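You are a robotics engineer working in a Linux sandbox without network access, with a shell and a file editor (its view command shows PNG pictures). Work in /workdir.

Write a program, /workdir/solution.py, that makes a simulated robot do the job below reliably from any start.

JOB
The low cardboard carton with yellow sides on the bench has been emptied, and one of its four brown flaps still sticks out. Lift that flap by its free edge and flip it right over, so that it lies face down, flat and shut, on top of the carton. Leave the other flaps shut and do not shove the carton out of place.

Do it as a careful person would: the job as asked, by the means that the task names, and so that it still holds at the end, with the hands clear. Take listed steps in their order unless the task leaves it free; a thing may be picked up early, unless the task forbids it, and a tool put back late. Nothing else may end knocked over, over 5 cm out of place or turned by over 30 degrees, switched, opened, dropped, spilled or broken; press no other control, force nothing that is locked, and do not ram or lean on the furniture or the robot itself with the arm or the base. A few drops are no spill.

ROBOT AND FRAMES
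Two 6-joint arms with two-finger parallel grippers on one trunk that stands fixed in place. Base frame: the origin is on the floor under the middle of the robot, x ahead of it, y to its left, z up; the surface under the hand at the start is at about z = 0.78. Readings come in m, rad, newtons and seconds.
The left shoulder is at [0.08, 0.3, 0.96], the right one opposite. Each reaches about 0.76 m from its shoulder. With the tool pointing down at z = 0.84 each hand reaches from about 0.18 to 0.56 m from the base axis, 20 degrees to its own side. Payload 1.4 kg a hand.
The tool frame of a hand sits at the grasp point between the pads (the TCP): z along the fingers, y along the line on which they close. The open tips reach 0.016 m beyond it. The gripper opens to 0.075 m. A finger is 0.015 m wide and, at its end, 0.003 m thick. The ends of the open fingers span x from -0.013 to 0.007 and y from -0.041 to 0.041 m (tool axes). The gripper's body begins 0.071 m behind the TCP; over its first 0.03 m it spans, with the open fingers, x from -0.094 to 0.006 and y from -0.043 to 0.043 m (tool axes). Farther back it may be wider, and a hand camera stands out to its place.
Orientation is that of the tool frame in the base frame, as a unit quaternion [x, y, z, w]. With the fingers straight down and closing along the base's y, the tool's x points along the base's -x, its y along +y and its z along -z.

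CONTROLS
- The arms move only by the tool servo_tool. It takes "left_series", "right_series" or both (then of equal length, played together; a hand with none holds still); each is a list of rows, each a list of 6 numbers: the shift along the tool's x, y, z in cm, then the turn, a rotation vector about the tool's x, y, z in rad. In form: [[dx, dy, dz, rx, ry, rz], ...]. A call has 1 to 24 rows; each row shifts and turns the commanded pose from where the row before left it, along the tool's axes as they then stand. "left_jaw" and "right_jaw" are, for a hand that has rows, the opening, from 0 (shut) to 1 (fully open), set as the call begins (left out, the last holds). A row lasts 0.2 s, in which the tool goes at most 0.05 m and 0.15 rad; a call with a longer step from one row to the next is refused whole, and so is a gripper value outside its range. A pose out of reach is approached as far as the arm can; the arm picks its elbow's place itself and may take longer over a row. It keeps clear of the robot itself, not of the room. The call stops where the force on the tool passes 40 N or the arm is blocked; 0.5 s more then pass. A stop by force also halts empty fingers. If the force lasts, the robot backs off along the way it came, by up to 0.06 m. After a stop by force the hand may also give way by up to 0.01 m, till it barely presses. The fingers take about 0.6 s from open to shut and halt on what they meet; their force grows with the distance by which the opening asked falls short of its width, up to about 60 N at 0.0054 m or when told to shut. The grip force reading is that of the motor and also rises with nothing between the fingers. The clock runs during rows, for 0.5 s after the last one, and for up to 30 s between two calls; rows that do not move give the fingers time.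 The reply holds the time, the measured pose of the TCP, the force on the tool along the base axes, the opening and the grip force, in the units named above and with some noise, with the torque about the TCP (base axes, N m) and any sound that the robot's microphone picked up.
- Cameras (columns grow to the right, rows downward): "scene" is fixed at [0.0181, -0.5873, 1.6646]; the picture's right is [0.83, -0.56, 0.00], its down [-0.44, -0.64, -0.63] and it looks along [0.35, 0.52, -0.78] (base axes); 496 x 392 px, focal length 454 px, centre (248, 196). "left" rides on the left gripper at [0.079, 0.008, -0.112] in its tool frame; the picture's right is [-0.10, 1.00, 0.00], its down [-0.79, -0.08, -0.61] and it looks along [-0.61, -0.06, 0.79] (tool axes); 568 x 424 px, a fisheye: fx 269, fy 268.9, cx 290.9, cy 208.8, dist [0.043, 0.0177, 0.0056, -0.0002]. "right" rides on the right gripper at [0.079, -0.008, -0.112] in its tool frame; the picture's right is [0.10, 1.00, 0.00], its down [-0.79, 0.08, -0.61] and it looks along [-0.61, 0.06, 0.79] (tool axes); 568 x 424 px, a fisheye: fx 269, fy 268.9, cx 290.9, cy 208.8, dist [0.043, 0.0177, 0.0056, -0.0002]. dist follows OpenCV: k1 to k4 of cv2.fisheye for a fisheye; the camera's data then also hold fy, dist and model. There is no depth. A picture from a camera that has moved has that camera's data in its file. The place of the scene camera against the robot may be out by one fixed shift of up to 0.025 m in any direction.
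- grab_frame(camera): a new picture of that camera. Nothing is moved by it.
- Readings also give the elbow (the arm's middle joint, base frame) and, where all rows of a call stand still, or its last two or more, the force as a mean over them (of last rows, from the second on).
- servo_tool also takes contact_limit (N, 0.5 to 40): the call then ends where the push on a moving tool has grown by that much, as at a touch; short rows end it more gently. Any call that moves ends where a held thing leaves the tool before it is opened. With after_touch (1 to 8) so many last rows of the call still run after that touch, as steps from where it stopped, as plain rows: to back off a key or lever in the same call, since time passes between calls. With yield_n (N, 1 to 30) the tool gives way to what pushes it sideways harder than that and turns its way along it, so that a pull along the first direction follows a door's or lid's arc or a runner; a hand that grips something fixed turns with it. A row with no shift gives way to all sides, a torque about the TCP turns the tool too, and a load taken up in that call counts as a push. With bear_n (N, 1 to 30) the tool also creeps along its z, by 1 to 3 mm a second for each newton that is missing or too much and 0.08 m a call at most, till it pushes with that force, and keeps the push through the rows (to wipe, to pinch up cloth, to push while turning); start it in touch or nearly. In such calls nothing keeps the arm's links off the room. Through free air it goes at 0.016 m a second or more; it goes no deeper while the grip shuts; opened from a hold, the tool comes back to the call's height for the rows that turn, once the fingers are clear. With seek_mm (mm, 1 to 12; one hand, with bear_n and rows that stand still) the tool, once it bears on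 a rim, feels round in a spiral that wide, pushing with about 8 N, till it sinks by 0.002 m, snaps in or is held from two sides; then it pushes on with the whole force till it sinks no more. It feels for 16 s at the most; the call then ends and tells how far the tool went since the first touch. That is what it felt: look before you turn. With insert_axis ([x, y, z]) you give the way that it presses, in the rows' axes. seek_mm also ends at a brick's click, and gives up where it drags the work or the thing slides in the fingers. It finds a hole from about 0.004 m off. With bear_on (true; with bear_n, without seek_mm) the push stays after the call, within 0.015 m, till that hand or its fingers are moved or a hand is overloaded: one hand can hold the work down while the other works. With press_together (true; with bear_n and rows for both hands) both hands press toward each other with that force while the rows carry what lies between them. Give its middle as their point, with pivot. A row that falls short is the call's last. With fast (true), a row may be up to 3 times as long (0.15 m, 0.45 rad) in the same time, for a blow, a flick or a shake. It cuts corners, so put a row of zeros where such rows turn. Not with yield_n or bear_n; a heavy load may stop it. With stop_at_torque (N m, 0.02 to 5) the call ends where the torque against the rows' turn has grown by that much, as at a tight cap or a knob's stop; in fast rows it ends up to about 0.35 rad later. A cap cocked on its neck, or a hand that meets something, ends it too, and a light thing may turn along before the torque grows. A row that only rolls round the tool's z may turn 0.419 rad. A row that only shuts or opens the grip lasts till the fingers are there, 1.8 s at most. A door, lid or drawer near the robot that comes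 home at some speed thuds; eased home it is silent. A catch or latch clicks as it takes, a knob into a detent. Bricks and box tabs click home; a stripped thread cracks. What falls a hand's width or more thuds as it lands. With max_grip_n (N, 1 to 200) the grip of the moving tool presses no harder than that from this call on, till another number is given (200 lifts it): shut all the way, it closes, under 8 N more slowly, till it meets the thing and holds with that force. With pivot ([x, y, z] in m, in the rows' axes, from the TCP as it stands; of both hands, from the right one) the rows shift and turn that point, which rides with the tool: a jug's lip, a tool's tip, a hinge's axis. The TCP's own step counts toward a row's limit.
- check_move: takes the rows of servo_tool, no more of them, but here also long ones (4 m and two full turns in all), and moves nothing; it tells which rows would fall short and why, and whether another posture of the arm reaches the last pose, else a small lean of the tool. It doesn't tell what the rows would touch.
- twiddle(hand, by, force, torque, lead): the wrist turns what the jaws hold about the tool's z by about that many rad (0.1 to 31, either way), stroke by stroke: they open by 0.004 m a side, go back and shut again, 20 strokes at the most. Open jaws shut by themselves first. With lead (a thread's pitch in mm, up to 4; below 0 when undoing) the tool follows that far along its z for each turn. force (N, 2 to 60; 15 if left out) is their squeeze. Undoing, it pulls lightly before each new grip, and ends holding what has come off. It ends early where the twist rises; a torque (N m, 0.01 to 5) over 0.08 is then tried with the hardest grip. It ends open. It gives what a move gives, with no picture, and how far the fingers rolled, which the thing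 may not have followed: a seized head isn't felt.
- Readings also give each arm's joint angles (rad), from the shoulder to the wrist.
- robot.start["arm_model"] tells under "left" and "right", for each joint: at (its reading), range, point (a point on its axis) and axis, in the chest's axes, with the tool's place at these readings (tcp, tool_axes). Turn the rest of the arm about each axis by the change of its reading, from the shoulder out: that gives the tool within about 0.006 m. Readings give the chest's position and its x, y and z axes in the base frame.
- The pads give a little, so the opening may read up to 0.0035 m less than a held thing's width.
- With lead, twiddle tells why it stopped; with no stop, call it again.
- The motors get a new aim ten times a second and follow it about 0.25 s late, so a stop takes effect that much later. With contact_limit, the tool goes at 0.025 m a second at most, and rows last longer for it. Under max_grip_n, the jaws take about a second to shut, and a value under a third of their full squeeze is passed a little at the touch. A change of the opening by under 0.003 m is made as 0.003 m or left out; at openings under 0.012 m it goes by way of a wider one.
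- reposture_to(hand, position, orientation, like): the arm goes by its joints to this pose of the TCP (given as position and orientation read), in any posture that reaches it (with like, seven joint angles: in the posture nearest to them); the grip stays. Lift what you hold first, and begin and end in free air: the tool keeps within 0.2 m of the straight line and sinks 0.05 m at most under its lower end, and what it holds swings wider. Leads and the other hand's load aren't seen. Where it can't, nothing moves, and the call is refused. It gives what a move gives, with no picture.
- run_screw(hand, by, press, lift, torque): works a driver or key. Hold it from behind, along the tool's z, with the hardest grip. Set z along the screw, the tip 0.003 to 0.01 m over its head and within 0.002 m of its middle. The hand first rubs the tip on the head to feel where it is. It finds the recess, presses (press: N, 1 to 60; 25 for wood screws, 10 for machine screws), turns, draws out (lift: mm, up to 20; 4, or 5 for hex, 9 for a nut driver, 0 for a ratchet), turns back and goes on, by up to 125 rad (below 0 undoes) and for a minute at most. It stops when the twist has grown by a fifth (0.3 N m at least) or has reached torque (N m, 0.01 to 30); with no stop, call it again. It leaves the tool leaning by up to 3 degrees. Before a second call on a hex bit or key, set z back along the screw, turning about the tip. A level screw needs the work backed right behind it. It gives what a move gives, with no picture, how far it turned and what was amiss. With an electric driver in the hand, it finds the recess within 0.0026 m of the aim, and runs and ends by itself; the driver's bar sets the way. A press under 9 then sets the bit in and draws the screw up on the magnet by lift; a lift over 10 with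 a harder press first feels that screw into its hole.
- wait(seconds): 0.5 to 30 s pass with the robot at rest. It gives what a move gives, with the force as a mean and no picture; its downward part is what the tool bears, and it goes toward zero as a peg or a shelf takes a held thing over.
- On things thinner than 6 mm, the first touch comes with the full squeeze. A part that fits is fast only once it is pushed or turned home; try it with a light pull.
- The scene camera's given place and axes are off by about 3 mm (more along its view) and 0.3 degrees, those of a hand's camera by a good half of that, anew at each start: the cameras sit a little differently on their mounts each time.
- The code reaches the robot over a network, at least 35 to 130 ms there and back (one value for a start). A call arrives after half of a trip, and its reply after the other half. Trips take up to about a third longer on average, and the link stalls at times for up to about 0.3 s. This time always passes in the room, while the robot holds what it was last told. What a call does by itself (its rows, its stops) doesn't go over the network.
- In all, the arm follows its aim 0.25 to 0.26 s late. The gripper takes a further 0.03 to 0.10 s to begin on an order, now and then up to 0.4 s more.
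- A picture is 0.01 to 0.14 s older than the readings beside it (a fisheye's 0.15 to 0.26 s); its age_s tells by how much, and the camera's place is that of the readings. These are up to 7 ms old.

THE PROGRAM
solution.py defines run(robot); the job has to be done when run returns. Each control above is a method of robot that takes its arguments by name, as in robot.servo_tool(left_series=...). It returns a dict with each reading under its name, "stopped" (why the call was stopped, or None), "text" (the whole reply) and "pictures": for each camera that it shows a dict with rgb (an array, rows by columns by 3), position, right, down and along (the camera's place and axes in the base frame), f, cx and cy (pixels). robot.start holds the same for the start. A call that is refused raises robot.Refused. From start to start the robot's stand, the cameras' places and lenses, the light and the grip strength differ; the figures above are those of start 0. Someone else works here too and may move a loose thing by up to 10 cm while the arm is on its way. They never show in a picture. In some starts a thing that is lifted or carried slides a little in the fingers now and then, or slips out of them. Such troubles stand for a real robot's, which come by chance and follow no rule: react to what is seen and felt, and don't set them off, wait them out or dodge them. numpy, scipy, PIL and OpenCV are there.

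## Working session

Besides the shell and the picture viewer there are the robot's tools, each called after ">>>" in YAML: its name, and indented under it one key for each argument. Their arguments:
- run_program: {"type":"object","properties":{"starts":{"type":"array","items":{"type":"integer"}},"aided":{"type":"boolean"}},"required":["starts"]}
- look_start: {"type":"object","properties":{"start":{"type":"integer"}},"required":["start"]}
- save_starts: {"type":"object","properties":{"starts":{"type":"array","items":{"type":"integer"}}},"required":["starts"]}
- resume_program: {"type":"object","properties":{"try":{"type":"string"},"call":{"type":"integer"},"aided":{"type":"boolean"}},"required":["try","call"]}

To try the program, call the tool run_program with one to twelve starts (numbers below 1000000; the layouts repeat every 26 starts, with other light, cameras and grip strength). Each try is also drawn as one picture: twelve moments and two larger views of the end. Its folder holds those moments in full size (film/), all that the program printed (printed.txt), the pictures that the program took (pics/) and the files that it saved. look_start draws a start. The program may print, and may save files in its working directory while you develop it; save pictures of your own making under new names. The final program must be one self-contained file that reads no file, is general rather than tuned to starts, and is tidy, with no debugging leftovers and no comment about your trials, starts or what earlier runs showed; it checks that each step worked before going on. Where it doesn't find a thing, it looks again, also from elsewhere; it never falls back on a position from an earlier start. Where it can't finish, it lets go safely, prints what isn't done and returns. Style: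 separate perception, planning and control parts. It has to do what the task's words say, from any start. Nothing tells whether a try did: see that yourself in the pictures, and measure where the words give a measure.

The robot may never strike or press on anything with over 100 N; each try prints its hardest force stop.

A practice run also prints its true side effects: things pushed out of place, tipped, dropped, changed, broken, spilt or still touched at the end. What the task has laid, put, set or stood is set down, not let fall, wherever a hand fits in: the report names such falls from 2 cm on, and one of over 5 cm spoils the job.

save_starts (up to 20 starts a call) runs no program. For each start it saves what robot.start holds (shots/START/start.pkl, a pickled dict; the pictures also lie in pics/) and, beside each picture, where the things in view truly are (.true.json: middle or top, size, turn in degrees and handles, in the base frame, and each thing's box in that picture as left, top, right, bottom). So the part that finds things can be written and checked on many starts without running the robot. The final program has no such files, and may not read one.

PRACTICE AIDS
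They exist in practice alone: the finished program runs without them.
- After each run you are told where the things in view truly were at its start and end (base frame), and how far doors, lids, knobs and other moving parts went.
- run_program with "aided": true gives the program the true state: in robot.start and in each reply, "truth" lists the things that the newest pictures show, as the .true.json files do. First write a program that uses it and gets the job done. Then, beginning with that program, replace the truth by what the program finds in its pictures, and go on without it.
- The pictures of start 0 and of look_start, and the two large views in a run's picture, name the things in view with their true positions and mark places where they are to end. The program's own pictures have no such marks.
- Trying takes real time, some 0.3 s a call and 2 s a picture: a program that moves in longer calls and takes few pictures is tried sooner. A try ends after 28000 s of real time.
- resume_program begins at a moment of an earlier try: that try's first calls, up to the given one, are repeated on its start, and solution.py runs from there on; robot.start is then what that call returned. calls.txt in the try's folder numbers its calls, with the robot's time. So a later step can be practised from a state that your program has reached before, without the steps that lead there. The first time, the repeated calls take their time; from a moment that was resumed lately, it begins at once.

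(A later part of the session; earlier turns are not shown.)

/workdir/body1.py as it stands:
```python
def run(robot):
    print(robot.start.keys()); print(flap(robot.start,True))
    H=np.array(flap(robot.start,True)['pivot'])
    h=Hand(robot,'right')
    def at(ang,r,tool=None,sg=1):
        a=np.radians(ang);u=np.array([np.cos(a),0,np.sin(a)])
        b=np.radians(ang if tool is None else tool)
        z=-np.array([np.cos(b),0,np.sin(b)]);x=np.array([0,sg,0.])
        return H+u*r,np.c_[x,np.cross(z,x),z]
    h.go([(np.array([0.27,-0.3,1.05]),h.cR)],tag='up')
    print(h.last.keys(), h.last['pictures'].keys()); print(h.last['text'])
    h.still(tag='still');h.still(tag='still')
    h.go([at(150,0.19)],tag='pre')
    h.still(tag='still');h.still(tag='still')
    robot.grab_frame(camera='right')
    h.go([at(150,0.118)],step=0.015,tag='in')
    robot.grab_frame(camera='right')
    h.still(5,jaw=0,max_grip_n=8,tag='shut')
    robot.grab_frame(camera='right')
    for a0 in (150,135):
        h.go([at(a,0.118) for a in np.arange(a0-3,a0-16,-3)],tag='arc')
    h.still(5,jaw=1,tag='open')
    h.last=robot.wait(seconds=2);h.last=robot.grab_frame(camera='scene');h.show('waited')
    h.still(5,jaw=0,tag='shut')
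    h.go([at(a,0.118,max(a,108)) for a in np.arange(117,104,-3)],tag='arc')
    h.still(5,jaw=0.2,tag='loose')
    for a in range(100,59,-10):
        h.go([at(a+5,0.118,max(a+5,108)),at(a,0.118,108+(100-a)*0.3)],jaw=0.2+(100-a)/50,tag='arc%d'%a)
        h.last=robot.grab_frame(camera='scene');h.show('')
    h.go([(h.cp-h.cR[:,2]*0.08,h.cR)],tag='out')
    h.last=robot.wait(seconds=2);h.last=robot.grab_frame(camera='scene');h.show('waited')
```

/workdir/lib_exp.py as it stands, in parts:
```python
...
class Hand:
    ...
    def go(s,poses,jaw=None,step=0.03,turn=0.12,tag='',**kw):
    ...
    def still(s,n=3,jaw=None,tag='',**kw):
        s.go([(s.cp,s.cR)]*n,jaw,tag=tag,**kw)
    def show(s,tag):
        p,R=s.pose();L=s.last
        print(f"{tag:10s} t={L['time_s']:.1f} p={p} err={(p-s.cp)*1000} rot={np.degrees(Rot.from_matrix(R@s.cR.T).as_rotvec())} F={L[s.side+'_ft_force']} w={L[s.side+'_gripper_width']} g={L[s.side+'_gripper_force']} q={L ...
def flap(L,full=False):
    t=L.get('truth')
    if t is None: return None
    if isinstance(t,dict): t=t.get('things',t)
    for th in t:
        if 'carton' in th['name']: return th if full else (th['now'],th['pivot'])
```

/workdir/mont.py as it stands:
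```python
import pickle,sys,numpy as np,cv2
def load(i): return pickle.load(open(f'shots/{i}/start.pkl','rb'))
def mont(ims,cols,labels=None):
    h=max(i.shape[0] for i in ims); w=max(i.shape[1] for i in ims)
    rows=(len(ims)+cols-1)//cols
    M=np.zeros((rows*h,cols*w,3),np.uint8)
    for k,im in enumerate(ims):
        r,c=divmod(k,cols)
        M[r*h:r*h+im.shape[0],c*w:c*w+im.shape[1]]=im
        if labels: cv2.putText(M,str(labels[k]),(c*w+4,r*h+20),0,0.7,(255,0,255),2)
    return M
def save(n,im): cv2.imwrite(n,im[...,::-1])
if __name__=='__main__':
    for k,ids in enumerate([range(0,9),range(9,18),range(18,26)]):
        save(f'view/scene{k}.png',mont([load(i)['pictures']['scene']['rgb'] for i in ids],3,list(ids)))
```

>>> run_program:
  starts: [22]
  aided: true

```text
start 22: the program crashed; ended at 27 s after 16 calls; force stops 0; side effects: none; picture: runs/003_start22/film.png
truly, at the start (base frame, m): right carton flap middle [0.473, -0.14, 0.935], turned to 150.3 degrees (shut 0.0, open 150.0); lipo battery middle [0.386, 0.269, 0.804], turned 78.0 degrees; battery lead middle [0.394, 0.329, 0.793]; tape measure middle [0.361, -0.31, 0.795], turned -170.0 degrees; battery plug middle [0.399, 0.351, 0.786], turned 21.0 degrees; balance socket middle [0.347, 0.314, 0.784], turned 150.0 degrees; battery strap middle [0.288, -0.254, 0.781], its own corners [[0.331, -0.273, 0.781], [0.256, -0.221, 0.781], [0.246, -0.233, 0.779], [0.321, -0.285, 0.781]], 100% lying open; cutting mat middle [0.481, 0.328, 0.781], turned 180.0 degrees; balance lead middle [0.354, 0.389, 0.784]; silver hex driver middle [0.412, -0.215, 0.79], turned -14.0 degrees; rubber bung middle [0.429, -0.268, 0.784], turned -180.0 degrees; balance plug middle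 [0.307, 0.412, 0.785], turned 166.0 degrees; short ruler middle [0.453, -0.316, 0.781], turned -166.0 degrees; receiver lead middle [0.314, -0.148, 0.782]; tape roll middle [0.405, 0.471, 0.788], turned -180.0 degrees; three-way socket wrench middle [0.389, -0.134, 0.788], turned 112.0 degrees
truly, at the end (base frame, m): right carton flap middle [0.497, -0.141, 0.959], turned to 120.7 degrees (shut 0.0, open 150.0); lipo battery middle [0.386, 0.269, 0.804], turned 78.0 degrees; battery lead middle [0.394, 0.329, 0.793]; battery plug middle [0.399, 0.351, 0.786], turned 21.0 degrees; balance socket middle [0.347, 0.314, 0.784], turned 150.0 degrees; cutting mat middle [0.481, 0.328, 0.781], turned 180.0 degrees; balance lead middle [0.354, 0.389, 0.784]; balance plug middle [0.307, 0.412, 0.785], turned 166.0 degrees; tape roll middle [0.405, 0.471, 0.788], turned -180.0 degrees; flux tub lid middle [0.34, 0.488, 0.802], turned 180.0 degrees; flux tub middle [0.34, 0.488, 0.792], turned -180.0 degrees; front carton flap middle [0.661, -0.072, 0.904], turned to -0.0 degrees (shut 0.0, open 150.0); rear carton flap middle [0.662, -0.206, 0.904], turned to -0.0 degrees (shut 0.0, open 150.0); servo lead middle [0.423, -0.147, 0.782]; three-way socket wrench middle [0.389, -0.134, 0.788], turned 112.0 degrees; antistatic bag middle [0.381, 0.09, 0.786], turned 180.0 degrees
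truly, parts that move: right carton flap turns from 0 (shut) to 150 (open) degrees: 150.3 at the start, 120.7 to 151.8 on the way, 120.7 at the end; front carton flap turns from 0 (shut) to 150 (open) degrees: -0 at the start, -0 to -0 on the way, -0 at the end; rear carton flap turns from 0 (shut) to 150 (open) degrees: -0 at the start, -0 to -0 on the way, -0 at the end
0.368 -0.141  0.99 ] err=[  3.645  -1.4   -10.8  ] rot=[ 0.31  -0.204  0.273] F=[0.3, -1.8, 1.8] w=0.075 g=0.1 q=[0.604, -0.476, 0.0, 2.609, 0.044, 2.079, 1.902] flap=(150.3, [0.529, -0.14, 0.906])
still      t=9.2 p=[ 0.368 -0.141  0.99 ] err=[  3.545  -1.3   -11.   ] rot=[ 0.229 -0.204  0.413] F=[-0.2, -0.5, 2.1] w=0.075 g=0.2 q=[0.604, -0.476, 0.0, 2.609, 0.044, 2.079, 1.901] flap=(150.3, [0.529, -0.14, 0.906])
still      t=10.4 p=[ 0.368 -0.141  0.99 ] err=[  3.545  -1.3   -11.   ] rot=[ 0.34  -0.093  0.383] F=[-0.2, -0.8, 1.5] w=0.075 g=0.0 q=[0.604, -0.476, 0.0, 2.609, 0.044, 2.079, 1.902] flap=(150.3, [0.529, -0.14, 0.906])
in         t=12.1 p=[ 0.429 -0.141  0.948] err=[  2.391  -1.2   -16.7  ] rot=[0.07 0.42 0.04] F=[-3.9, -1.9, 1.1] w=0.075 g=0.2 q=[0.471, -0.122, 0.0, 2.566, -0.291, 1.972, 1.824] flap=(150.3, [0.529, -0.14, 0.906])
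shut       t=18.2 p=[ 0.435 -0.14   0.961] err=[ 8.591 -0.1   -4.4  ] rot=[ 1.944 -2.052 -0.936] F=[-2.6, -1.0, -0.1] w=0.0034 g=11.5 q=[0.469, -0.124, 0.0, 2.559, -0.328, 1.981, 1.843] flap=(151.8, [0.53, -0.14, 0.907])
arc        t=19.9 p=[ 0.453 -0.141  0.982] err=[ 7.539 -1.    -7.539] rot=[ 1.382 -2.11  -1.007] F=[-4.0, -0.6, -0.2] w=0.0034 g=12.1 q=[0.401, -0.072, 0.0, 2.192, 0.237, 1.857, 1.881] flap=(137.0, [0.53, -0.14, 0.906])
arc        t=21.5 p=[ 0.476 -0.141  1.   ] err=[ 6.3   -1.    -7.891] rot=[ 0.905 -1.278 -1.184] F=[-7.3, -3.2, -2.9] w=0.0034 g=9.9 q=[0.335, 0.15, 0.0, 1.721, 0.747, 1.74, 1.885] flap=(120.9, [0.531, -0.14, 0.906])
open       t=23.9 p=[ 0.476 -0.141  1.001] err=[ 6.2   -0.9   -7.391] rot=[ 0.91  -1.356 -1.518] F=[-0.9, -0.8, -0.5] w=0.0747 g=0.1 q=[0.337, 0.15, 0.0, 1.719, 0.749, 1.744, 1.892] flap=(120.7, [0.531, -0.14, 0.906])
Traceback (most recent call last):
  File "solution.py", line 62, in run
    h.last=robot.wait(seconds=2);h.last=robot.grab_frame(camera='scene');h.show('waited')
                                                                         ~~~~~~^^^^^^^^^^
  File "solution.py", line 32, in show
    p,R=s.pose();L=s.last
        ~~~~~~^^
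  File "solution.py", line 9, in pose
    return np.array(s.last[s.side+'_position']),Rot.from_quat(s.last[s.side+'_orientation']).as_matrix()
                    ~~~~~~^^^^^^^^^^^^^^^^^^^^
KeyError: 'right_position'
```

```bash
cd /workdir; ls runs/003_start22 runs/003_start22/*/; cat runs/003_start22/printed.txt | cut -c1-600; cat runs/003_start22/calls.txt | cut -c1-200
```

```text
runs/003_start22:
calls.txt
film
film.png
pics
printed.txt
solution.py

runs/003_start22/film/:
00_0s.png
01_0s.png
02_8s.png
03_8s.png
04_18s.png
05_18s.png
06_24s.png
07_24s.png
08_27s.png
09_27s.png
10_27s.png
11_27s.png

runs/003_start22/pics/:
000_left.json
000_left.png
000_right.json
000_right.png
000_scene.json
000_scene.png
008_right.json
008_right.png
010_right.json
010_right.png
013_right.json
013_right.png
019_scene.json
019_scene.png
dict_keys(['stopped', 'text', 'time_s', 'left_position', 'left_orientation', 'left_ft_force', 'left_moment', 'left_gripper_width', 'left_gripper_force', 'left_joint angles', 'left_elbow', 'right_position', 'right_orientation', 'right_ft_force', 'right_moment', 'right_gripper_width', 'right_gripper_force', 'right_joint angles', 'right_elbow', 'chest position', 'chest axes', 'truth', 'pictures', 'arm_model'])
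{'name': 'right carton flap', 'centre': [0.473, -0.14, 0.935], 'handles': [[0.426, -0.14, 0.962]], 'moves': 'turns', 'axis': [0.0, -1.0, 0.0], 'pivot': [0.529, -0.14, 0.906], 'now': 150.3, 'shut_open': [0.0, 150.0]}
up         t=1.8 p=[ 0.274 -0.301  1.031] err=[  3.6  -1.4 -18.8] rot=[-0.003  0.687 -0.115] F=[0.9, -0.1, -1.3] w=0.075 g=0.0 q=[-0.003, -0.03, 0.0, 1.651, 1.529, 1.573, -0.01] flap=(150.3, [0.529, -0.14, 0.906])
dict_keys(['stopped', 'text', 'time_s', 'left_position', 'left_orientation', 'left_ft_force', 'left_moment', 'left_gripper_width', 'left_gripper_force', 'left_joint angles', 'left_elbow', 'right_position', 'right_orientation', 'right_ft_force', 'right_moment', 'right_gripper_width', 'right_gripper_force', 'right_joint angles', 'right_elbow', 'right hand out of reach, approached as far as the arm can', "right joints allow a turn about the tool's z of", 'chest position', 'chest axes', 'truth', 'pictures']) dict_keys([])
time_s: 1.8
left_position: [0.3961, 0.2998, 0.8847]
left_orientation: [0.004, 1.0, 0.004, -0.002]
left_ft_force: [-0.8, 0.1, 0.2]
left_moment: [0.0, 0.0, 0.03]
left_gripper_width: 0.075
left_gripper_force: 0.0
left_joint angles: [0.005, 0.468, 0.0, 1.628, 1.051, 1.578, -0.003]
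left_elbow: [0.199, 0.2989, 1.1962]
right_position: [0.2736, -0.3014, 1.0312]
right_orientation: [-0.003, 1.0, -0.001, -0.004]
right_ft_force: [0.9, -0.1, -1.3]
right_moment: [-0.01, -0.05, -0.02]
right_gripper_width: 0.075
right_gripper_force: 0.0
right_joint angles: [-0.003, -0.03, 0.0, 1.651, 1.529, 1.573, -0.01]
right_elbow: [0.0719, -0.3001, 1.224]
right hand out of reach, approached as far as the arm can: row 6 (row 6: joint 4 at its end (1 is at the shoulder); short by 0.016 m and 0.0 rad)
right joints allow a turn about the tool's z of: [1.222, -1.222]
chest position: [0.0001, -0.0001, 0.96]
chest axes: [[1.0, 0.0, 0.0], [0.0, 1.0, 0.0], [0.0, 0.0, 1.0]]
still      t=3.0 p=[ 0.274 -0.301  1.031] err=[  3.6  -1.4 -18.7] rot=[-0.003  0.687 -0.115] F=[0.9, -0.3, -1.8] w=0.075 g=0.0 q=[-0.003, -0.03, 0.0, 1.651, 1.529, 1.573, -0.01] flap=(150.3, [0.529, -0.14, 0.906])
still      t=4.2 p=[ 0.274 -0.301  1.031] err=[  3.7  -1.4 -18.7] rot=[-0.003  0.687 -0.115] F=[0.9, 0.1, -1.6] w=0.075 g=0.2 q=[-0.003, -0.03, 0.0, 1.651, 1.529, 1.573, -0.01] flap=(150.3, [0.529, -0.14, 0.906])
pre        t=8.0 p=[ 0.368 -0.141  0.99 ] err=[  3.645  -1.4   -10.8  ] rot=[ 0.31  -0.204  0.273] F=[0.3, -1.8, 1.8] w=0.075 g=0.1 q=[0.604, -0.476, 0.0, 2.609, 0.044, 2.079, 1.902] flap=(150.3, [0.529, -0.14, 0.906])
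still      t=9.2 p=[ 0.368 -0.141  0.99 ] err=[  3.545  -1.3   -11.   ] rot=[ 0.229 -0.204  0.413] F=[-0.2, -0.5, 2.1] w=0.075 g=0.2 q=[0.604, -0.476, 0.0, 2.609, 0.044, 2.079, 1.901] flap=(150.3, [0.529, -0.14, 0.906])
still      t=10.4 p=[ 0.368 -0.141  0.99 ] err=[  3.545  -1.3   -11.   ] rot=[ 0.34  -0.093  0.383] F=[-0.2, -0.8, 1.5] w=0.075 g=0.0 q=[0.604, -0.476, 0.0, 2.609, 0.044, 2.079, 1.902] flap=(150.3, [0.529, -0.14, 0.906])
in         t=12.1 p=[ 0.429 -0.141  0.948] err=[  2.391  -1.2   -16.7  ] rot=[0.07 0.42 0.04] F=[-3.9, -1.9, 1.1] w=0.075 g=0.2 q=[0.471, -0.122, 0.0, 2.566, -0.291, 1.972, 1.824] flap=(150.3, [0.529, -0.14, 0.906])
shut       t=18.2 p=[ 0.435 -0.14   0.961] err=[ 8.591 -0.1   -4.4  ] rot=[ 1.944 -2.052 -0.936] F=[-2.6, -1.0, -0.1] w=0.0034 g=11.5 q=[0.469, -0.124, 0.0, 2.559, -0.328, 1.981, 1.843] flap=(151.8, [0.53, -0.14, 0.907])
arc        t=19.9 p=[ 0.453 -0.141  0.982] err=[ 7.539 -1.    -7.539] rot=[ 1.382 -2.11  -1.007] F=[-4.0, -0.6, -0.2] w=0.0034 g=12.1 q=[0.401, -0.072, 0.0, 2.192, 0.237, 1.857, 1.881] flap=(137.0, [0.53, -0.14, 0.906])
arc        t=21.5 p=[ 0.476 -0.141  1.   ] err=[ 6.3   -1.    -7.891] rot=[ 0.905 -1.278 -1.184] F=[-7.3, -3.2, -2.9] w=0.0034 g=9.9 q=[0.335, 0.15, 0.0, 1.721, 0.747, 1.74, 1.885] flap=(120.9, [0.531, -0.14, 0.906])
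open       t=23.9 p=[ 0.476 -0.141  1.001] err=[ 6.2   -0.9   -7.391] rot=[ 0.91  -1.356 -1.518] F=[-0.9, -0.8, -0.5] w=0.0747 g=0.1 q=[0.337, 0.15, 0.0, 1.719, 0.749, 1.744, 1.892] flap=(120.7, [0.531, -0.14, 0.906])
Traceback (most recent call last):
  File "solution.py", line 62, in run
    h.last=robot.wait(seconds=2);h.last=robot.grab_frame(camera='scene');h.show('waited')
                                                                         ~~~~~~^^^^^^^^^^
  File "solution.py", line 32, in show
    p,R=s.pose();L=s.last
        ~~~~~~^^
  File "solution.py", line 9, in pose
    return np.array(s.last[s.side+'_position']),Rot.from_quat(s.last[s.side+'_orientation']).as_matrix()
                    ~~~~~~^^^^^^^^^^^^^^^^^^^^
KeyError: 'right_position'
1 1.8 s servo_tool
2 3.0 s servo_tool
3 4.2 s servo_tool
4 8.0 s servo_tool
5 9.2 s servo_tool
6 10.4 s servo_tool
7 10.5 s grab_frame
8 12.1 s servo_tool
9 12.2 s grab_frame
10 18.2 s servo_tool
11 18.3 s grab_frame
12 19.9 s servo_tool
13 21.5 s servo_tool
14 23.9 s servo_tool
15 26.5 s wait
16 26.6 s grab_frame
```

View /workdir/runs/003_start22/film.png

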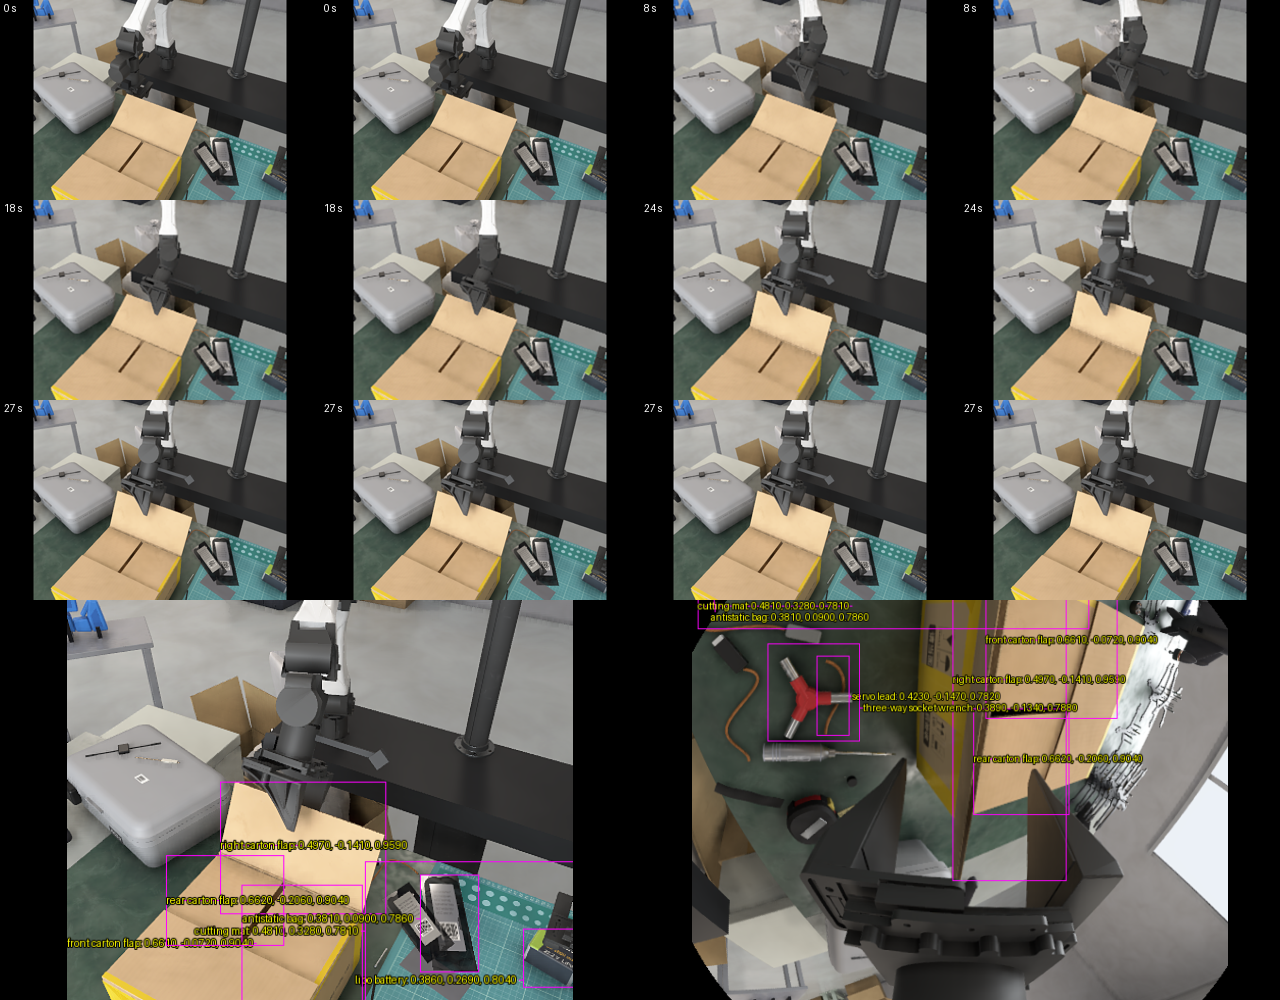

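```bash
cd /workdir; cat > show.py <<'E'
import sys,glob,cv2
from mont import *
out=sys.argv[1];cols=int(sys.argv[2]);fs=sys.argv[3:]
save(out,mont([cv2.imread(f)[...,::-1] for f in fs],cols,[f.split('/')[-1][:-4] for f in fs]))
E
python3 show.py view/a.png 2 runs/003_start22/pics/{008_right,010_right,013_right,019_scene}.png
python3 - <<'E'
s=open('body1.py').read()
s=s.replace("h.last=robot.grab_frame(camera='scene')","h.last={**h.last,**robot.grab_frame(camera='scene')}")
s=s.replace("print(robot.start.keys()); print(flap(robot.start,True))","")
s=s.replace("    print(h.last.keys(), h.last['pictures'].keys()); print(h.last['text'])\n","")
s=s.replace("    h.still(tag='still');h.still(tag='still')\n","").replace("    robot.grab_frame(camera='right')\n","")
s=s.replace("1.05]","1.02]")
s=s.replace("""    h.go([(h.cp-h.cR[:,2]*0.08,h.cR)],tag='out')
""","""    h.go([(h.cp-h.cR[:,2]*0.07,h.cR)],tag='out')
    h.last=robot.wait(seconds=3);h.show('waited')
    h.go([at(95,0.17,125)],tag='back')
    h.still(3,jaw=0,max_grip_n=200,tag='shut')
    h.go([at(80,0.10,125)],tag='behind')
    for a in range(65,-6,-10):
        h.go([at(a+5,0.10,128),at(a,0.10,130)],step=0.01,tag='push%d'%a)
        print(h.last['text'].split('right_elbow')[1].split('chest')[0])
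    h.go([(h.cp-h.cR[:,2]*0.1,h.cR)],tag='out')
""")
open('body1.py','w').write(s)
E
cat lib_exp.py body1.py > solution.py
```

```text
(no output)
```

View /workdir/view/a.png

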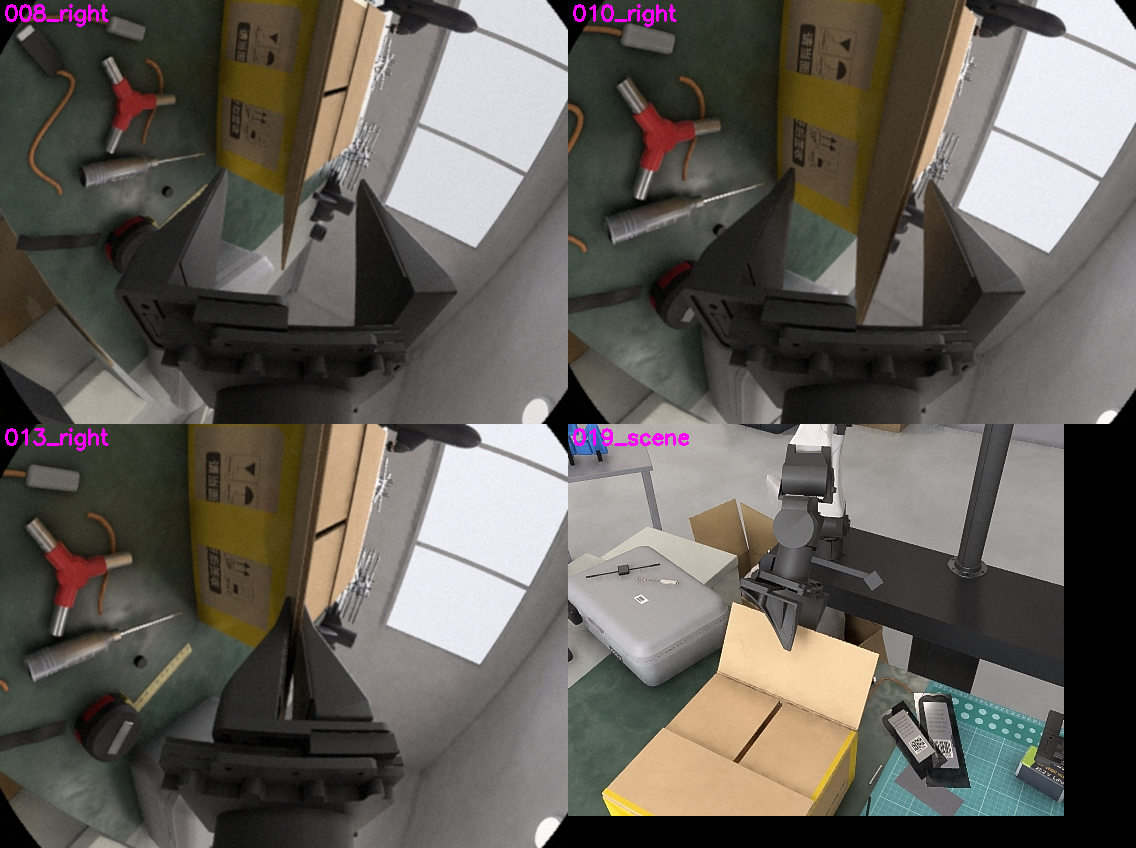

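>>> run_program:
  starts: [22]
  aided: true

```text
start 22: the program ran to its end; ended at 59 s after 38 calls; force stops 0; side effects: none; picture: runs/004_start22/film.png
truly, at the start (base frame, m): right carton flap middle [0.473, -0.14, 0.935], turned to 150.3 degrees (shut 0.0, open 150.0); lipo battery middle [0.386, 0.269, 0.804], turned 78.0 degrees; battery lead middle [0.394, 0.329, 0.793]; tape measure middle [0.361, -0.31, 0.795], turned -170.0 degrees; battery plug middle [0.399, 0.351, 0.786], turned 21.0 degrees; balance socket middle [0.347, 0.314, 0.784], turned 150.0 degrees; battery strap middle [0.288, -0.254, 0.781], its own corners [[0.331, -0.273, 0.781], [0.256, -0.221, 0.781], [0.246, -0.233, 0.779], [0.321, -0.285, 0.781]], 100% lying open; cutting mat middle [0.481, 0.328, 0.781], turned 180.0 degrees; balance lead middle [0.354, 0.389, 0.784]; silver hex driver middle [0.412, -0.215, 0.79], turned -14.0 degrees; rubber bung middle [0.429, -0.268, 0.784], turned -180.0 degrees; balance plug middle [0.307, 0.412, 0.785], turned 166.0 degrees; short ruler middle [0.453, -0.316, 0.781], turned -166.0 degrees; receiver lead middle [0.314, -0.148, 0.782]; tape roll middle [0.405, 0.471, 0.788], turned -180.0 degrees; three-way socket wrench middle [0.389, -0.134, 0.788], turned 112.0 degrees
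truly, at the end (base frame, m): right carton flap middle [0.593, -0.14, 0.909], turned to -0.0 degrees (shut 0.0, open 150.0); lipo battery middle [0.386, 0.269, 0.804], turned 78.0 degrees; battery lead middle [0.394, 0.329, 0.793]; battery plug middle [0.399, 0.351, 0.786], turned 21.0 degrees; balance socket middle [0.347, 0.314, 0.784], turned 150.0 degrees; front carton flap middle [0.661, -0.073, 0.904], turned to -0.0 degrees (shut 0.0, open 150.0); rear carton flap middle [0.662, -0.207, 0.904], turned to -0.0 degrees (shut 0.0, open 150.0); cutting mat middle [0.481, 0.328, 0.781], turned 180.0 degrees; balance lead middle [0.354, 0.389, 0.784]; left carton flap middle [0.73, -0.139, 0.909], turned to -0.0 degrees (shut 0.0, open 150.0); balance plug middle [0.307, 0.412, 0.785], turned 166.0 degrees; yellow-taped carton middle [0.661, -0.14, 0.841], turned -179.0 degrees; tape roll middle [0.405, 0.471, 0.788], turned -180.0 degrees; flux tub lid middle [0.34, 0.488, 0.802], turned 180.0 degrees; flux tub middle [0.34, 0.488, 0.792], turned -180.0 degrees; antistatic bag middle [0.381, 0.09, 0.786], turned 180.0 degrees
truly, parts that move: right carton flap turns from 0 (shut) to 150 (open) degrees: 150.3 at the start, -0 to 150.3 on the way, -0 at the end; front carton flap turns from 0 (shut) to 150 (open) degrees: -0 at the start, -0 to -0 on the way, -0 at the end; rear carton flap turns from 0 (shut) to 150 (open) degrees: -0 at the start, -0 to -0 on the way, -0 at the end; left carton flap turns from 0 (shut) to 150 (open) degrees: -0 at the start, -0 to -0 on the way, -0 at the end
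 4.185] rot=[ 0.436 -1.662 -0.014] F=[1.6, 1.0, 2.7] w=0.0 g=38.6 q=[0.276, 0.436, 0.0, 1.484, 0.513, 1.747, 1.784] flap=(45.7, [0.531, -0.141, 0.906])
: [0.1861, -0.2639, 1.1991]
right joints allow a turn about the tool's z of: [0.175, -3.84]

push45     t=50.2 p=[ 0.598 -0.139  0.984] err=[-1.411  1.3    7.389] rot=[ 0.388 -1.918 -0.118] F=[-0.2, 0.6, 3.0] w=0.0 g=38.6 q=[0.267, 0.489, 0.0, 1.44, 0.499, 1.742, 1.777] flap=(36.6, [0.531, -0.141, 0.906])
: [0.1989, -0.2621, 1.1931]
right joints allow a turn about the tool's z of: [0.175, -3.84]

push35     t=51.2 p=[ 0.609 -0.138  0.971] err=[-1.815  2.2    8.042] rot=[ 0.512 -1.947  0.014] F=[-1.0, -0.1, -0.1] w=0.0 g=38.5 q=[0.262, 0.536, 0.0, 1.421, 0.469, 1.738, 1.773] flap=(26.6, [0.531, -0.141, 0.906])
: [0.21, -0.26, 1.187]
right joints allow a turn about the tool's z of: [0.175, -3.84]

push25     t=52.2 p=[ 0.619 -0.139  0.956] err=[-0.831  0.7    7.838] rot=[ 0.512 -1.947  0.014] F=[-3.3, -0.1, 1.4] w=0.0 g=38.8 q=[0.253, 0.585, 0.0, 1.405, 0.435, 1.733, 1.768] flap=(16.1, [0.531, -0.141, 0.906])
: [0.2199, -0.2581, 1.1799]
right joints allow a turn about the tool's z of: [0.175, -3.84]

push15     t=53.2 p=[ 0.626 -0.138  0.939] err=[0.707 1.7   7.018] rot=[ 0.588 -1.662  0.042] F=[1.1, -0.3, 1.7] w=0.0 g=38.4 q=[0.25, 0.63, 0.0, 1.4, 0.396, 1.728, 1.766] flap=(5.6, [0.531, -0.141, 0.906])
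: [0.2299, -0.2568, 1.173]
right joints allow a turn about the tool's z of: [0.175, -3.84]

push5      t=54.1 p=[ 0.633 -0.137  0.928] err=[ 3.981  2.7   13.684] rot=[ 0.844 -2.79   0.049] F=[0.6, 0.1, 2.3] w=0.0 g=38.7 q=[0.248, 0.654, 0.0, 1.415, 0.337, 1.726, 1.763] flap=(-0.0, [0.531, -0.141, 0.906])
: [0.2349, -0.255, 1.1692]
right joints allow a turn about the tool's z of: [0.175, -3.84]

push-5     t=55.1 p=[ 0.638 -0.134  0.927] err=[ 9.081  6.1   29.716] rot=[ 1.551 -4.897  0.478] F=[4.3, 1.0, 4.2] w=0.0 g=38.7 q=[0.25, 0.66, 0.0, 1.44, 0.269, 1.721, 1.763] flap=(-0.0, [0.532, -0.141, 0.906])
: [0.2361, -0.2549, 1.168]
right joints allow a turn about the tool's z of: [0.175, -3.84]

out        t=56.5 p=[ 0.568 -0.139  0.972] err=[ 3.659  1.2   -1.489] rot=[ 0.229 -1.511  0.083] F=[6.2, 1.3, 0.8] w=0.0 g=38.4 q=[0.284, 0.387, 0.0, 1.628, 0.421, 1.754, 1.787] flap=(-0.0, [0.53, -0.141, 0.906])
waited     t=59.1 p=[ 0.568 -0.139  0.972] err=[ 3.559  1.2   -1.689] rot=[ 0.229 -1.511  0.083] F=[4.5, 0.8, 0.7] w=0.0 g=39.1 q=[0.284, 0.387, 0.0, 1.628, 0.421, 1.754, 1.787] flap=(-0.0, [0.53, -0.141, 0.906])
```

```bash
cd /workdir; grep -v '^: \|^right joints\|^$' runs/004_start22/printed.txt | cut -c1-260
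```

```text
up         t=1.6 p=[ 0.27  -0.302  1.016] err=[-0.3 -1.6 -4.2] rot=[-0.003  0.802 -0.115] F=[-1.1, -0.1, -3.2] w=0.075 g=0.0 q=[-0.005, -0.052, 0.0, 1.737, 1.468, 1.573, -0.012] flap=(150.3, [0.529, -0.14, 0.906])
pre        t=5.4 p=[ 0.364 -0.139  1.004] err=[-0.755  0.6    2.8  ] rot=[ 0.14  -0.093  0.081] F=[0.3, 0.2, 2.0] w=0.075 g=0.0 q=[0.628, -0.504, 0.0, 2.562, 0.129, 2.101, 1.92] flap=(150.3, [0.529, -0.14, 0.906])
in         t=7.0 p=[ 0.425 -0.141  0.963] err=[-1.709 -1.    -2.4  ] rot=[-0.059  0.269 -0.221] F=[-4.1, -0.9, -0.5] w=0.075 g=0.0 q=[0.48, -0.178, 0.0, 2.543, -0.209, 1.984, 1.831] flap=(150.3, [0.529, -0.14, 0.906])
shut       t=13.0 p=[ 0.429 -0.141  0.968] err=[ 1.991 -0.7    3.1  ] rot=[ 1.512 -0.455 -0.998] F=[-2.2, 1.1, 0.2] w=0.0034 g=16.4 q=[0.478, -0.176, 0.0, 2.534, -0.218, 1.984, 1.854] flap=(150.1, [0.53, -0.14, 0.907])
arc        t=14.6 p=[ 0.448 -0.14   0.992] err=[ 1.939 -0.3    2.461] rot=[ 1.156 -1.099 -1.099] F=[-3.9, -2.2, -0.8] w=0.0031 g=16.4 q=[0.41, -0.093, 0.0, 2.155, 0.316, 1.862, 1.892] flap=(135.7, [0.53, -0.14, 0.907])
arc        t=16.2 p=[ 0.472 -0.14   1.01 ] err=[ 1.8   -0.1    2.209] rot=[ 0.847 -0.823 -1.282] F=[-5.3, -0.9, -1.9] w=0.0031 g=15.7 q=[0.342, 0.14, 0.0, 1.688, 0.799, 1.742, 1.894] flap=(120.5, [0.53, -0.14, 0.907])
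open       t=19.0 p=[ 0.472 -0.141  1.011] err=[ 2.4   -0.7    2.609] rot=[ 1.234 -0.844 -2.102] F=[0.7, -0.3, -0.6] w=0.075 g=0.1 q=[0.34, 0.141, 0.0, 1.688, 0.801, 1.742, 1.909] flap=(120.2, [0.53, -0.14, 0.906])
waited     t=21.6 p=[ 0.472 -0.141  1.011] err=[ 2.4   -0.7    2.609] rot=[ 1.234 -0.844 -2.102] F=[0.2, -0.7, 0.8] w=0.075 g=0.0 q=[0.34, 0.141, 0.0, 1.688, 0.801, 1.742, 1.909] flap=(120.2, [0.53, -0.14, 0.906])
shut       t=27.9 p=[ 0.472 -0.141  1.011] err=[ 2.3   -0.7    2.609] rot=[ 1.234 -0.844 -2.102] F=[-0.1, 0.0, -0.4] w=0.0031 g=17.0 q=[0.34, 0.141, 0.0, 1.688, 0.801, 1.742, 1.909] flap=(120.0, [0.53, -0.14, 0.906])
arc        t=29.5 p=[ 0.496 -0.141  1.021] err=[-2.059 -1.5    0.721] rot=[ 0.666  0.181 -1.617] F=[-8.3, -2.1, -4.4] w=0.0031 g=16.7 q=[0.29, 0.438, 0.0, 1.173, 1.232, 1.658, 1.876] flap=(107.3, [0.531, -0.141, 0.906])
loose      t=31.7 p=[ 0.496 -0.142  1.021] err=[-2.059 -1.7    1.021] rot=[ 0.717  0.181 -1.937] F=[0.2, -0.3, -0.6] w=0.0152 g=0.0 q=[0.29, 0.438, 0.0, 1.173, 1.232, 1.656, 1.881] flap=(107.4, [0.531, -0.141, 0.906])
arc100     t=32.7 p=[ 0.507 -0.139  1.024] err=[-1.01   1.1    1.893] rot=[ 0.24  -0.632  0.038] F=[-7.2, -1.8, -3.9] w=0.0152 g=0.1 q=[0.286, 0.487, 0.0, 1.091, 1.251, 1.658, 1.845] flap=(103.8, [0.531, -0.141, 0.906])
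           t=32.7 p=[ 0.507 -0.139  1.024] err=[-1.01   1.1    1.893] rot=[ 0.24  -0.632  0.038] F=[-7.2, -1.8, -3.9] w=0.0152 g=0.1 q=[0.286, 0.487, 0.0, 1.091, 1.251, 1.658, 1.845] flap=(103.8, [0.531, -0.141, 0.906])
arc90      t=33.8 p=[ 0.526 -0.138  1.028] err=[-2.8  1.8  3.8] rot=[ 0.254  0.383 -0.035] F=[-1.4, 0.6, 1.0] w=0.0301 g=0.2 q=[0.279, 0.539, 0.0, 1.005, 1.25, 1.665, 1.836] flap=(97.1, [0.531, -0.141, 0.906])
           t=33.8 p=[ 0.526 -0.138  1.028] err=[-2.8  1.8  3.8] rot=[ 0.254  0.383 -0.035] F=[-1.4, 0.6, 1.0] w=0.0301 g=0.2 q=[0.279, 0.539, 0.0, 1.005, 1.25, 1.665, 1.836] flap=(96.7, [0.531, -0.141, 0.906])
arc80      t=35.1 p=[ 0.551 -0.138  1.016] err=[ 1.61   2.3   -6.507] rot=[ 0.288  1.253 -0.187] F=[-2.8, 1.0, -2.2] w=0.045 g=0.0 q=[0.269, 0.604, 0.0, 0.967, 1.185, 1.67, 1.824] flap=(85.3, [0.531, -0.141, 0.906])
           t=35.1 p=[ 0.551 -0.138  1.016] err=[ 1.61   2.3   -6.507] rot=[ 0.288  1.253 -0.187] F=[-2.8, 1.0, -2.2] w=0.045 g=0.0 q=[0.269, 0.604, 0.0, 0.967, 1.185, 1.67, 1.824] flap=(85.3, [0.531, -0.141, 0.906])
arc70      t=36.8 p=[ 0.57  -0.138  1.011] err=[ 0.142  1.6   -5.784] rot=[ 0.233  1.011 -0.277] F=[12.1, 3.9, 3.7] w=0.0601 g=0.1 q=[0.264, 0.621, 0.0, 0.979, 1.1, 1.684, 1.813] flap=(74.3, [0.531, -0.141, 0.906])
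           t=36.8 p=[ 0.57  -0.138  1.011] err=[ 0.142  1.6   -5.784] rot=[ 0.233  1.011 -0.277] F=[12.1, 3.9, 3.7] w=0.0601 g=0.1 q=[0.264, 0.621, 0.0, 0.979, 1.1, 1.684, 1.813] flap=(74.3, [0.531, -0.141, 0.906])
arc60      t=38.3 p=[ 0.587 -0.14   1.004] err=[-0.7    0.    -3.891] rot=[ 0.298 -0.766 -0.172] F=[10.4, 2.1, 2.8] w=0.075 g=0.1 q=[0.255, 0.604, 0.0, 1.073, 0.941, 1.698, 1.796] flap=(59.9, [0.531, -0.141, 0.906])
           t=38.3 p=[ 0.587 -0.14   1.004] err=[-0.7    0.    -3.891] rot=[ 0.298 -0.766 -0.172] F=[10.4, 2.1, 2.8] w=0.075 g=0.1 q=[0.255, 0.604, 0.0, 1.073, 0.941, 1.698, 1.796] flap=(59.9, [0.531, -0.141, 0.906])
out        t=39.6 p=[ 0.55  -0.141  1.055] err=[ -3.3    -1.1   -13.813] rot=[-0.084 -0.311  0.313] F=[4.8, 0.8, -0.6] w=0.075 g=0.1 q=[0.276, 0.485, 0.0, 1.045, 1.1, 1.707, 1.805] flap=(59.9, [0.531, -0.141, 0.906])
waited     t=43.2 p=[ 0.55  -0.141  1.055] err=[ -3.3    -0.9   -13.413] rot=[-0.084 -0.311  0.313] F=[0.9, -0.4, -2.0] w=0.075 g=0.1 q=[0.276, 0.485, 0.0, 1.044, 1.1, 1.707, 1.805] flap=(59.9, [0.531, -0.141, 0.906])
back       t=44.2 p=[ 0.511 -0.139  1.069] err=[-3.284  0.7   -6.253] rot=[-0.045 -0.486  0.411] F=[8.5, 1.5, 4.3] w=0.075 g=0.0 q=[0.316, 0.246, 0.0, 1.367, 0.932, 1.747, 1.826] flap=(59.9, [0.531, -0.141, 0.906])
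shut       t=45.8 p=[ 0.51  -0.14   1.067] err=[-3.884 -0.1   -8.653] rot=[-0.102 -0.486  0.053] F=[-0.1, -0.3, -1.2] w=0.0 g=38.8 q=[0.318, 0.239, 0.0, 1.384, 0.922, 1.754, 1.831] flap=(59.9, [0.531, -0.141, 0.906])
behind     t=47.0 p=[ 0.544 -0.14   1.006] err=[-2.565 -0.1    1.619] rot=[ 0.305 -2.024 -0.159] F=[0.1, 0.1, 1.9] w=0.0 g=38.8 q=[0.293, 0.328, 0.0, 1.525, 0.661, 1.744, 1.813] flap=(59.9, [0.531, -0.141, 0.906])
push65     t=48.2 p=[ 0.568 -0.137  1.001] err=[-3.262  3.2    4.469] rot=[ 0.824 -1.842 -0.131] F=[-2.2, 0.7, -0.8] w=0.0 g=39.3 q=[0.288, 0.367, 0.0, 1.548, 0.513, 1.752, 1.798] flap=(57.3, [0.531, -0.141, 0.906])
push55     t=49.2 p=[ 0.585 -0.138  0.992] err=[-1.558  2.3    4.185] rot=[ 0.436 -1.662 -0.014] F=[1.6, 1.0, 2.7] w=0.0 g=38.6 q=[0.276, 0.436, 0.0, 1.484, 0.513, 1.747, 1.784] flap=(45.7, [0.531, -0.141, 0.906])
push45     t=50.2 p=[ 0.598 -0.139  0.984] err=[-1.411  1.3    7.389] rot=[ 0.388 -1.918 -0.118] F=[-0.2, 0.6, 3.0] w=0.0 g=38.6 q=[0.267, 0.489, 0.0, 1.44, 0.499, 1.742, 1.777] flap=(36.6, [0.531, -0.141, 0.906])
push35     t=51.2 p=[ 0.609 -0.138  0.971] err=[-1.815  2.2    8.042] rot=[ 0.512 -1.947  0.014] F=[-1.0, -0.1, -0.1] w=0.0 g=38.5 q=[0.262, 0.536, 0.0, 1.421, 0.469, 1.738, 1.773] flap=(26.6, [0.531, -0.141, 0.906])
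push25     t=52.2 p=[ 0.619 -0.139  0.956] err=[-0.831  0.7    7.838] rot=[ 0.512 -1.947  0.014] F=[-3.3, -0.1, 1.4] w=0.0 g=38.8 q=[0.253, 0.585, 0.0, 1.405, 0.435, 1.733, 1.768] flap=(16.1, [0.531, -0.141, 0.906])
push15     t=53.2 p=[ 0.626 -0.138  0.939] err=[0.707 1.7   7.018] rot=[ 0.588 -1.662  0.042] F=[1.1, -0.3, 1.7] w=0.0 g=38.4 q=[0.25, 0.63, 0.0, 1.4, 0.396, 1.728, 1.766] flap=(5.6, [0.531, -0.141, 0.906])
push5      t=54.1 p=[ 0.633 -0.137  0.928] err=[ 3.981  2.7   13.684] rot=[ 0.844 -2.79   0.049] F=[0.6, 0.1, 2.3] w=0.0 g=38.7 q=[0.248, 0.654, 0.0, 1.415, 0.337, 1.726, 1.763] flap=(-0.0, [0.531, -0.141, 0.906])
push-5     t=55.1 p=[ 0.638 -0.134  0.927] err=[ 9.081  6.1   29.716] rot=[ 1.551 -4.897  0.478] F=[4.3, 1.0, 4.2] w=0.0 g=38.7 q=[0.25, 0.66, 0.0, 1.44, 0.269, 1.721, 1.763] flap=(-0.0, [0.532, -0.141, 0.906])
out        t=56.5 p=[ 0.568 -0.139  0.972] err=[ 3.659  1.2   -1.489] rot=[ 0.229 -1.511  0.083] F=[6.2, 1.3, 0.8] w=0.0 g=38.4 q=[0.284, 0.387, 0.0, 1.628, 0.421, 1.754, 1.787] flap=(-0.0, [0.53, -0.141, 0.906])
waited     t=59.1 p=[ 0.568 -0.139  0.972] err=[ 3.559  1.2   -1.689] rot=[ 0.229 -1.511  0.083] F=[4.5, 0.8, 0.7] w=0.0 g=39.1 q=[0.284, 0.387, 0.0, 1.628, 0.421, 1.754, 1.787] flap=(-0.0, [0.53, -0.141, 0.906])
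```

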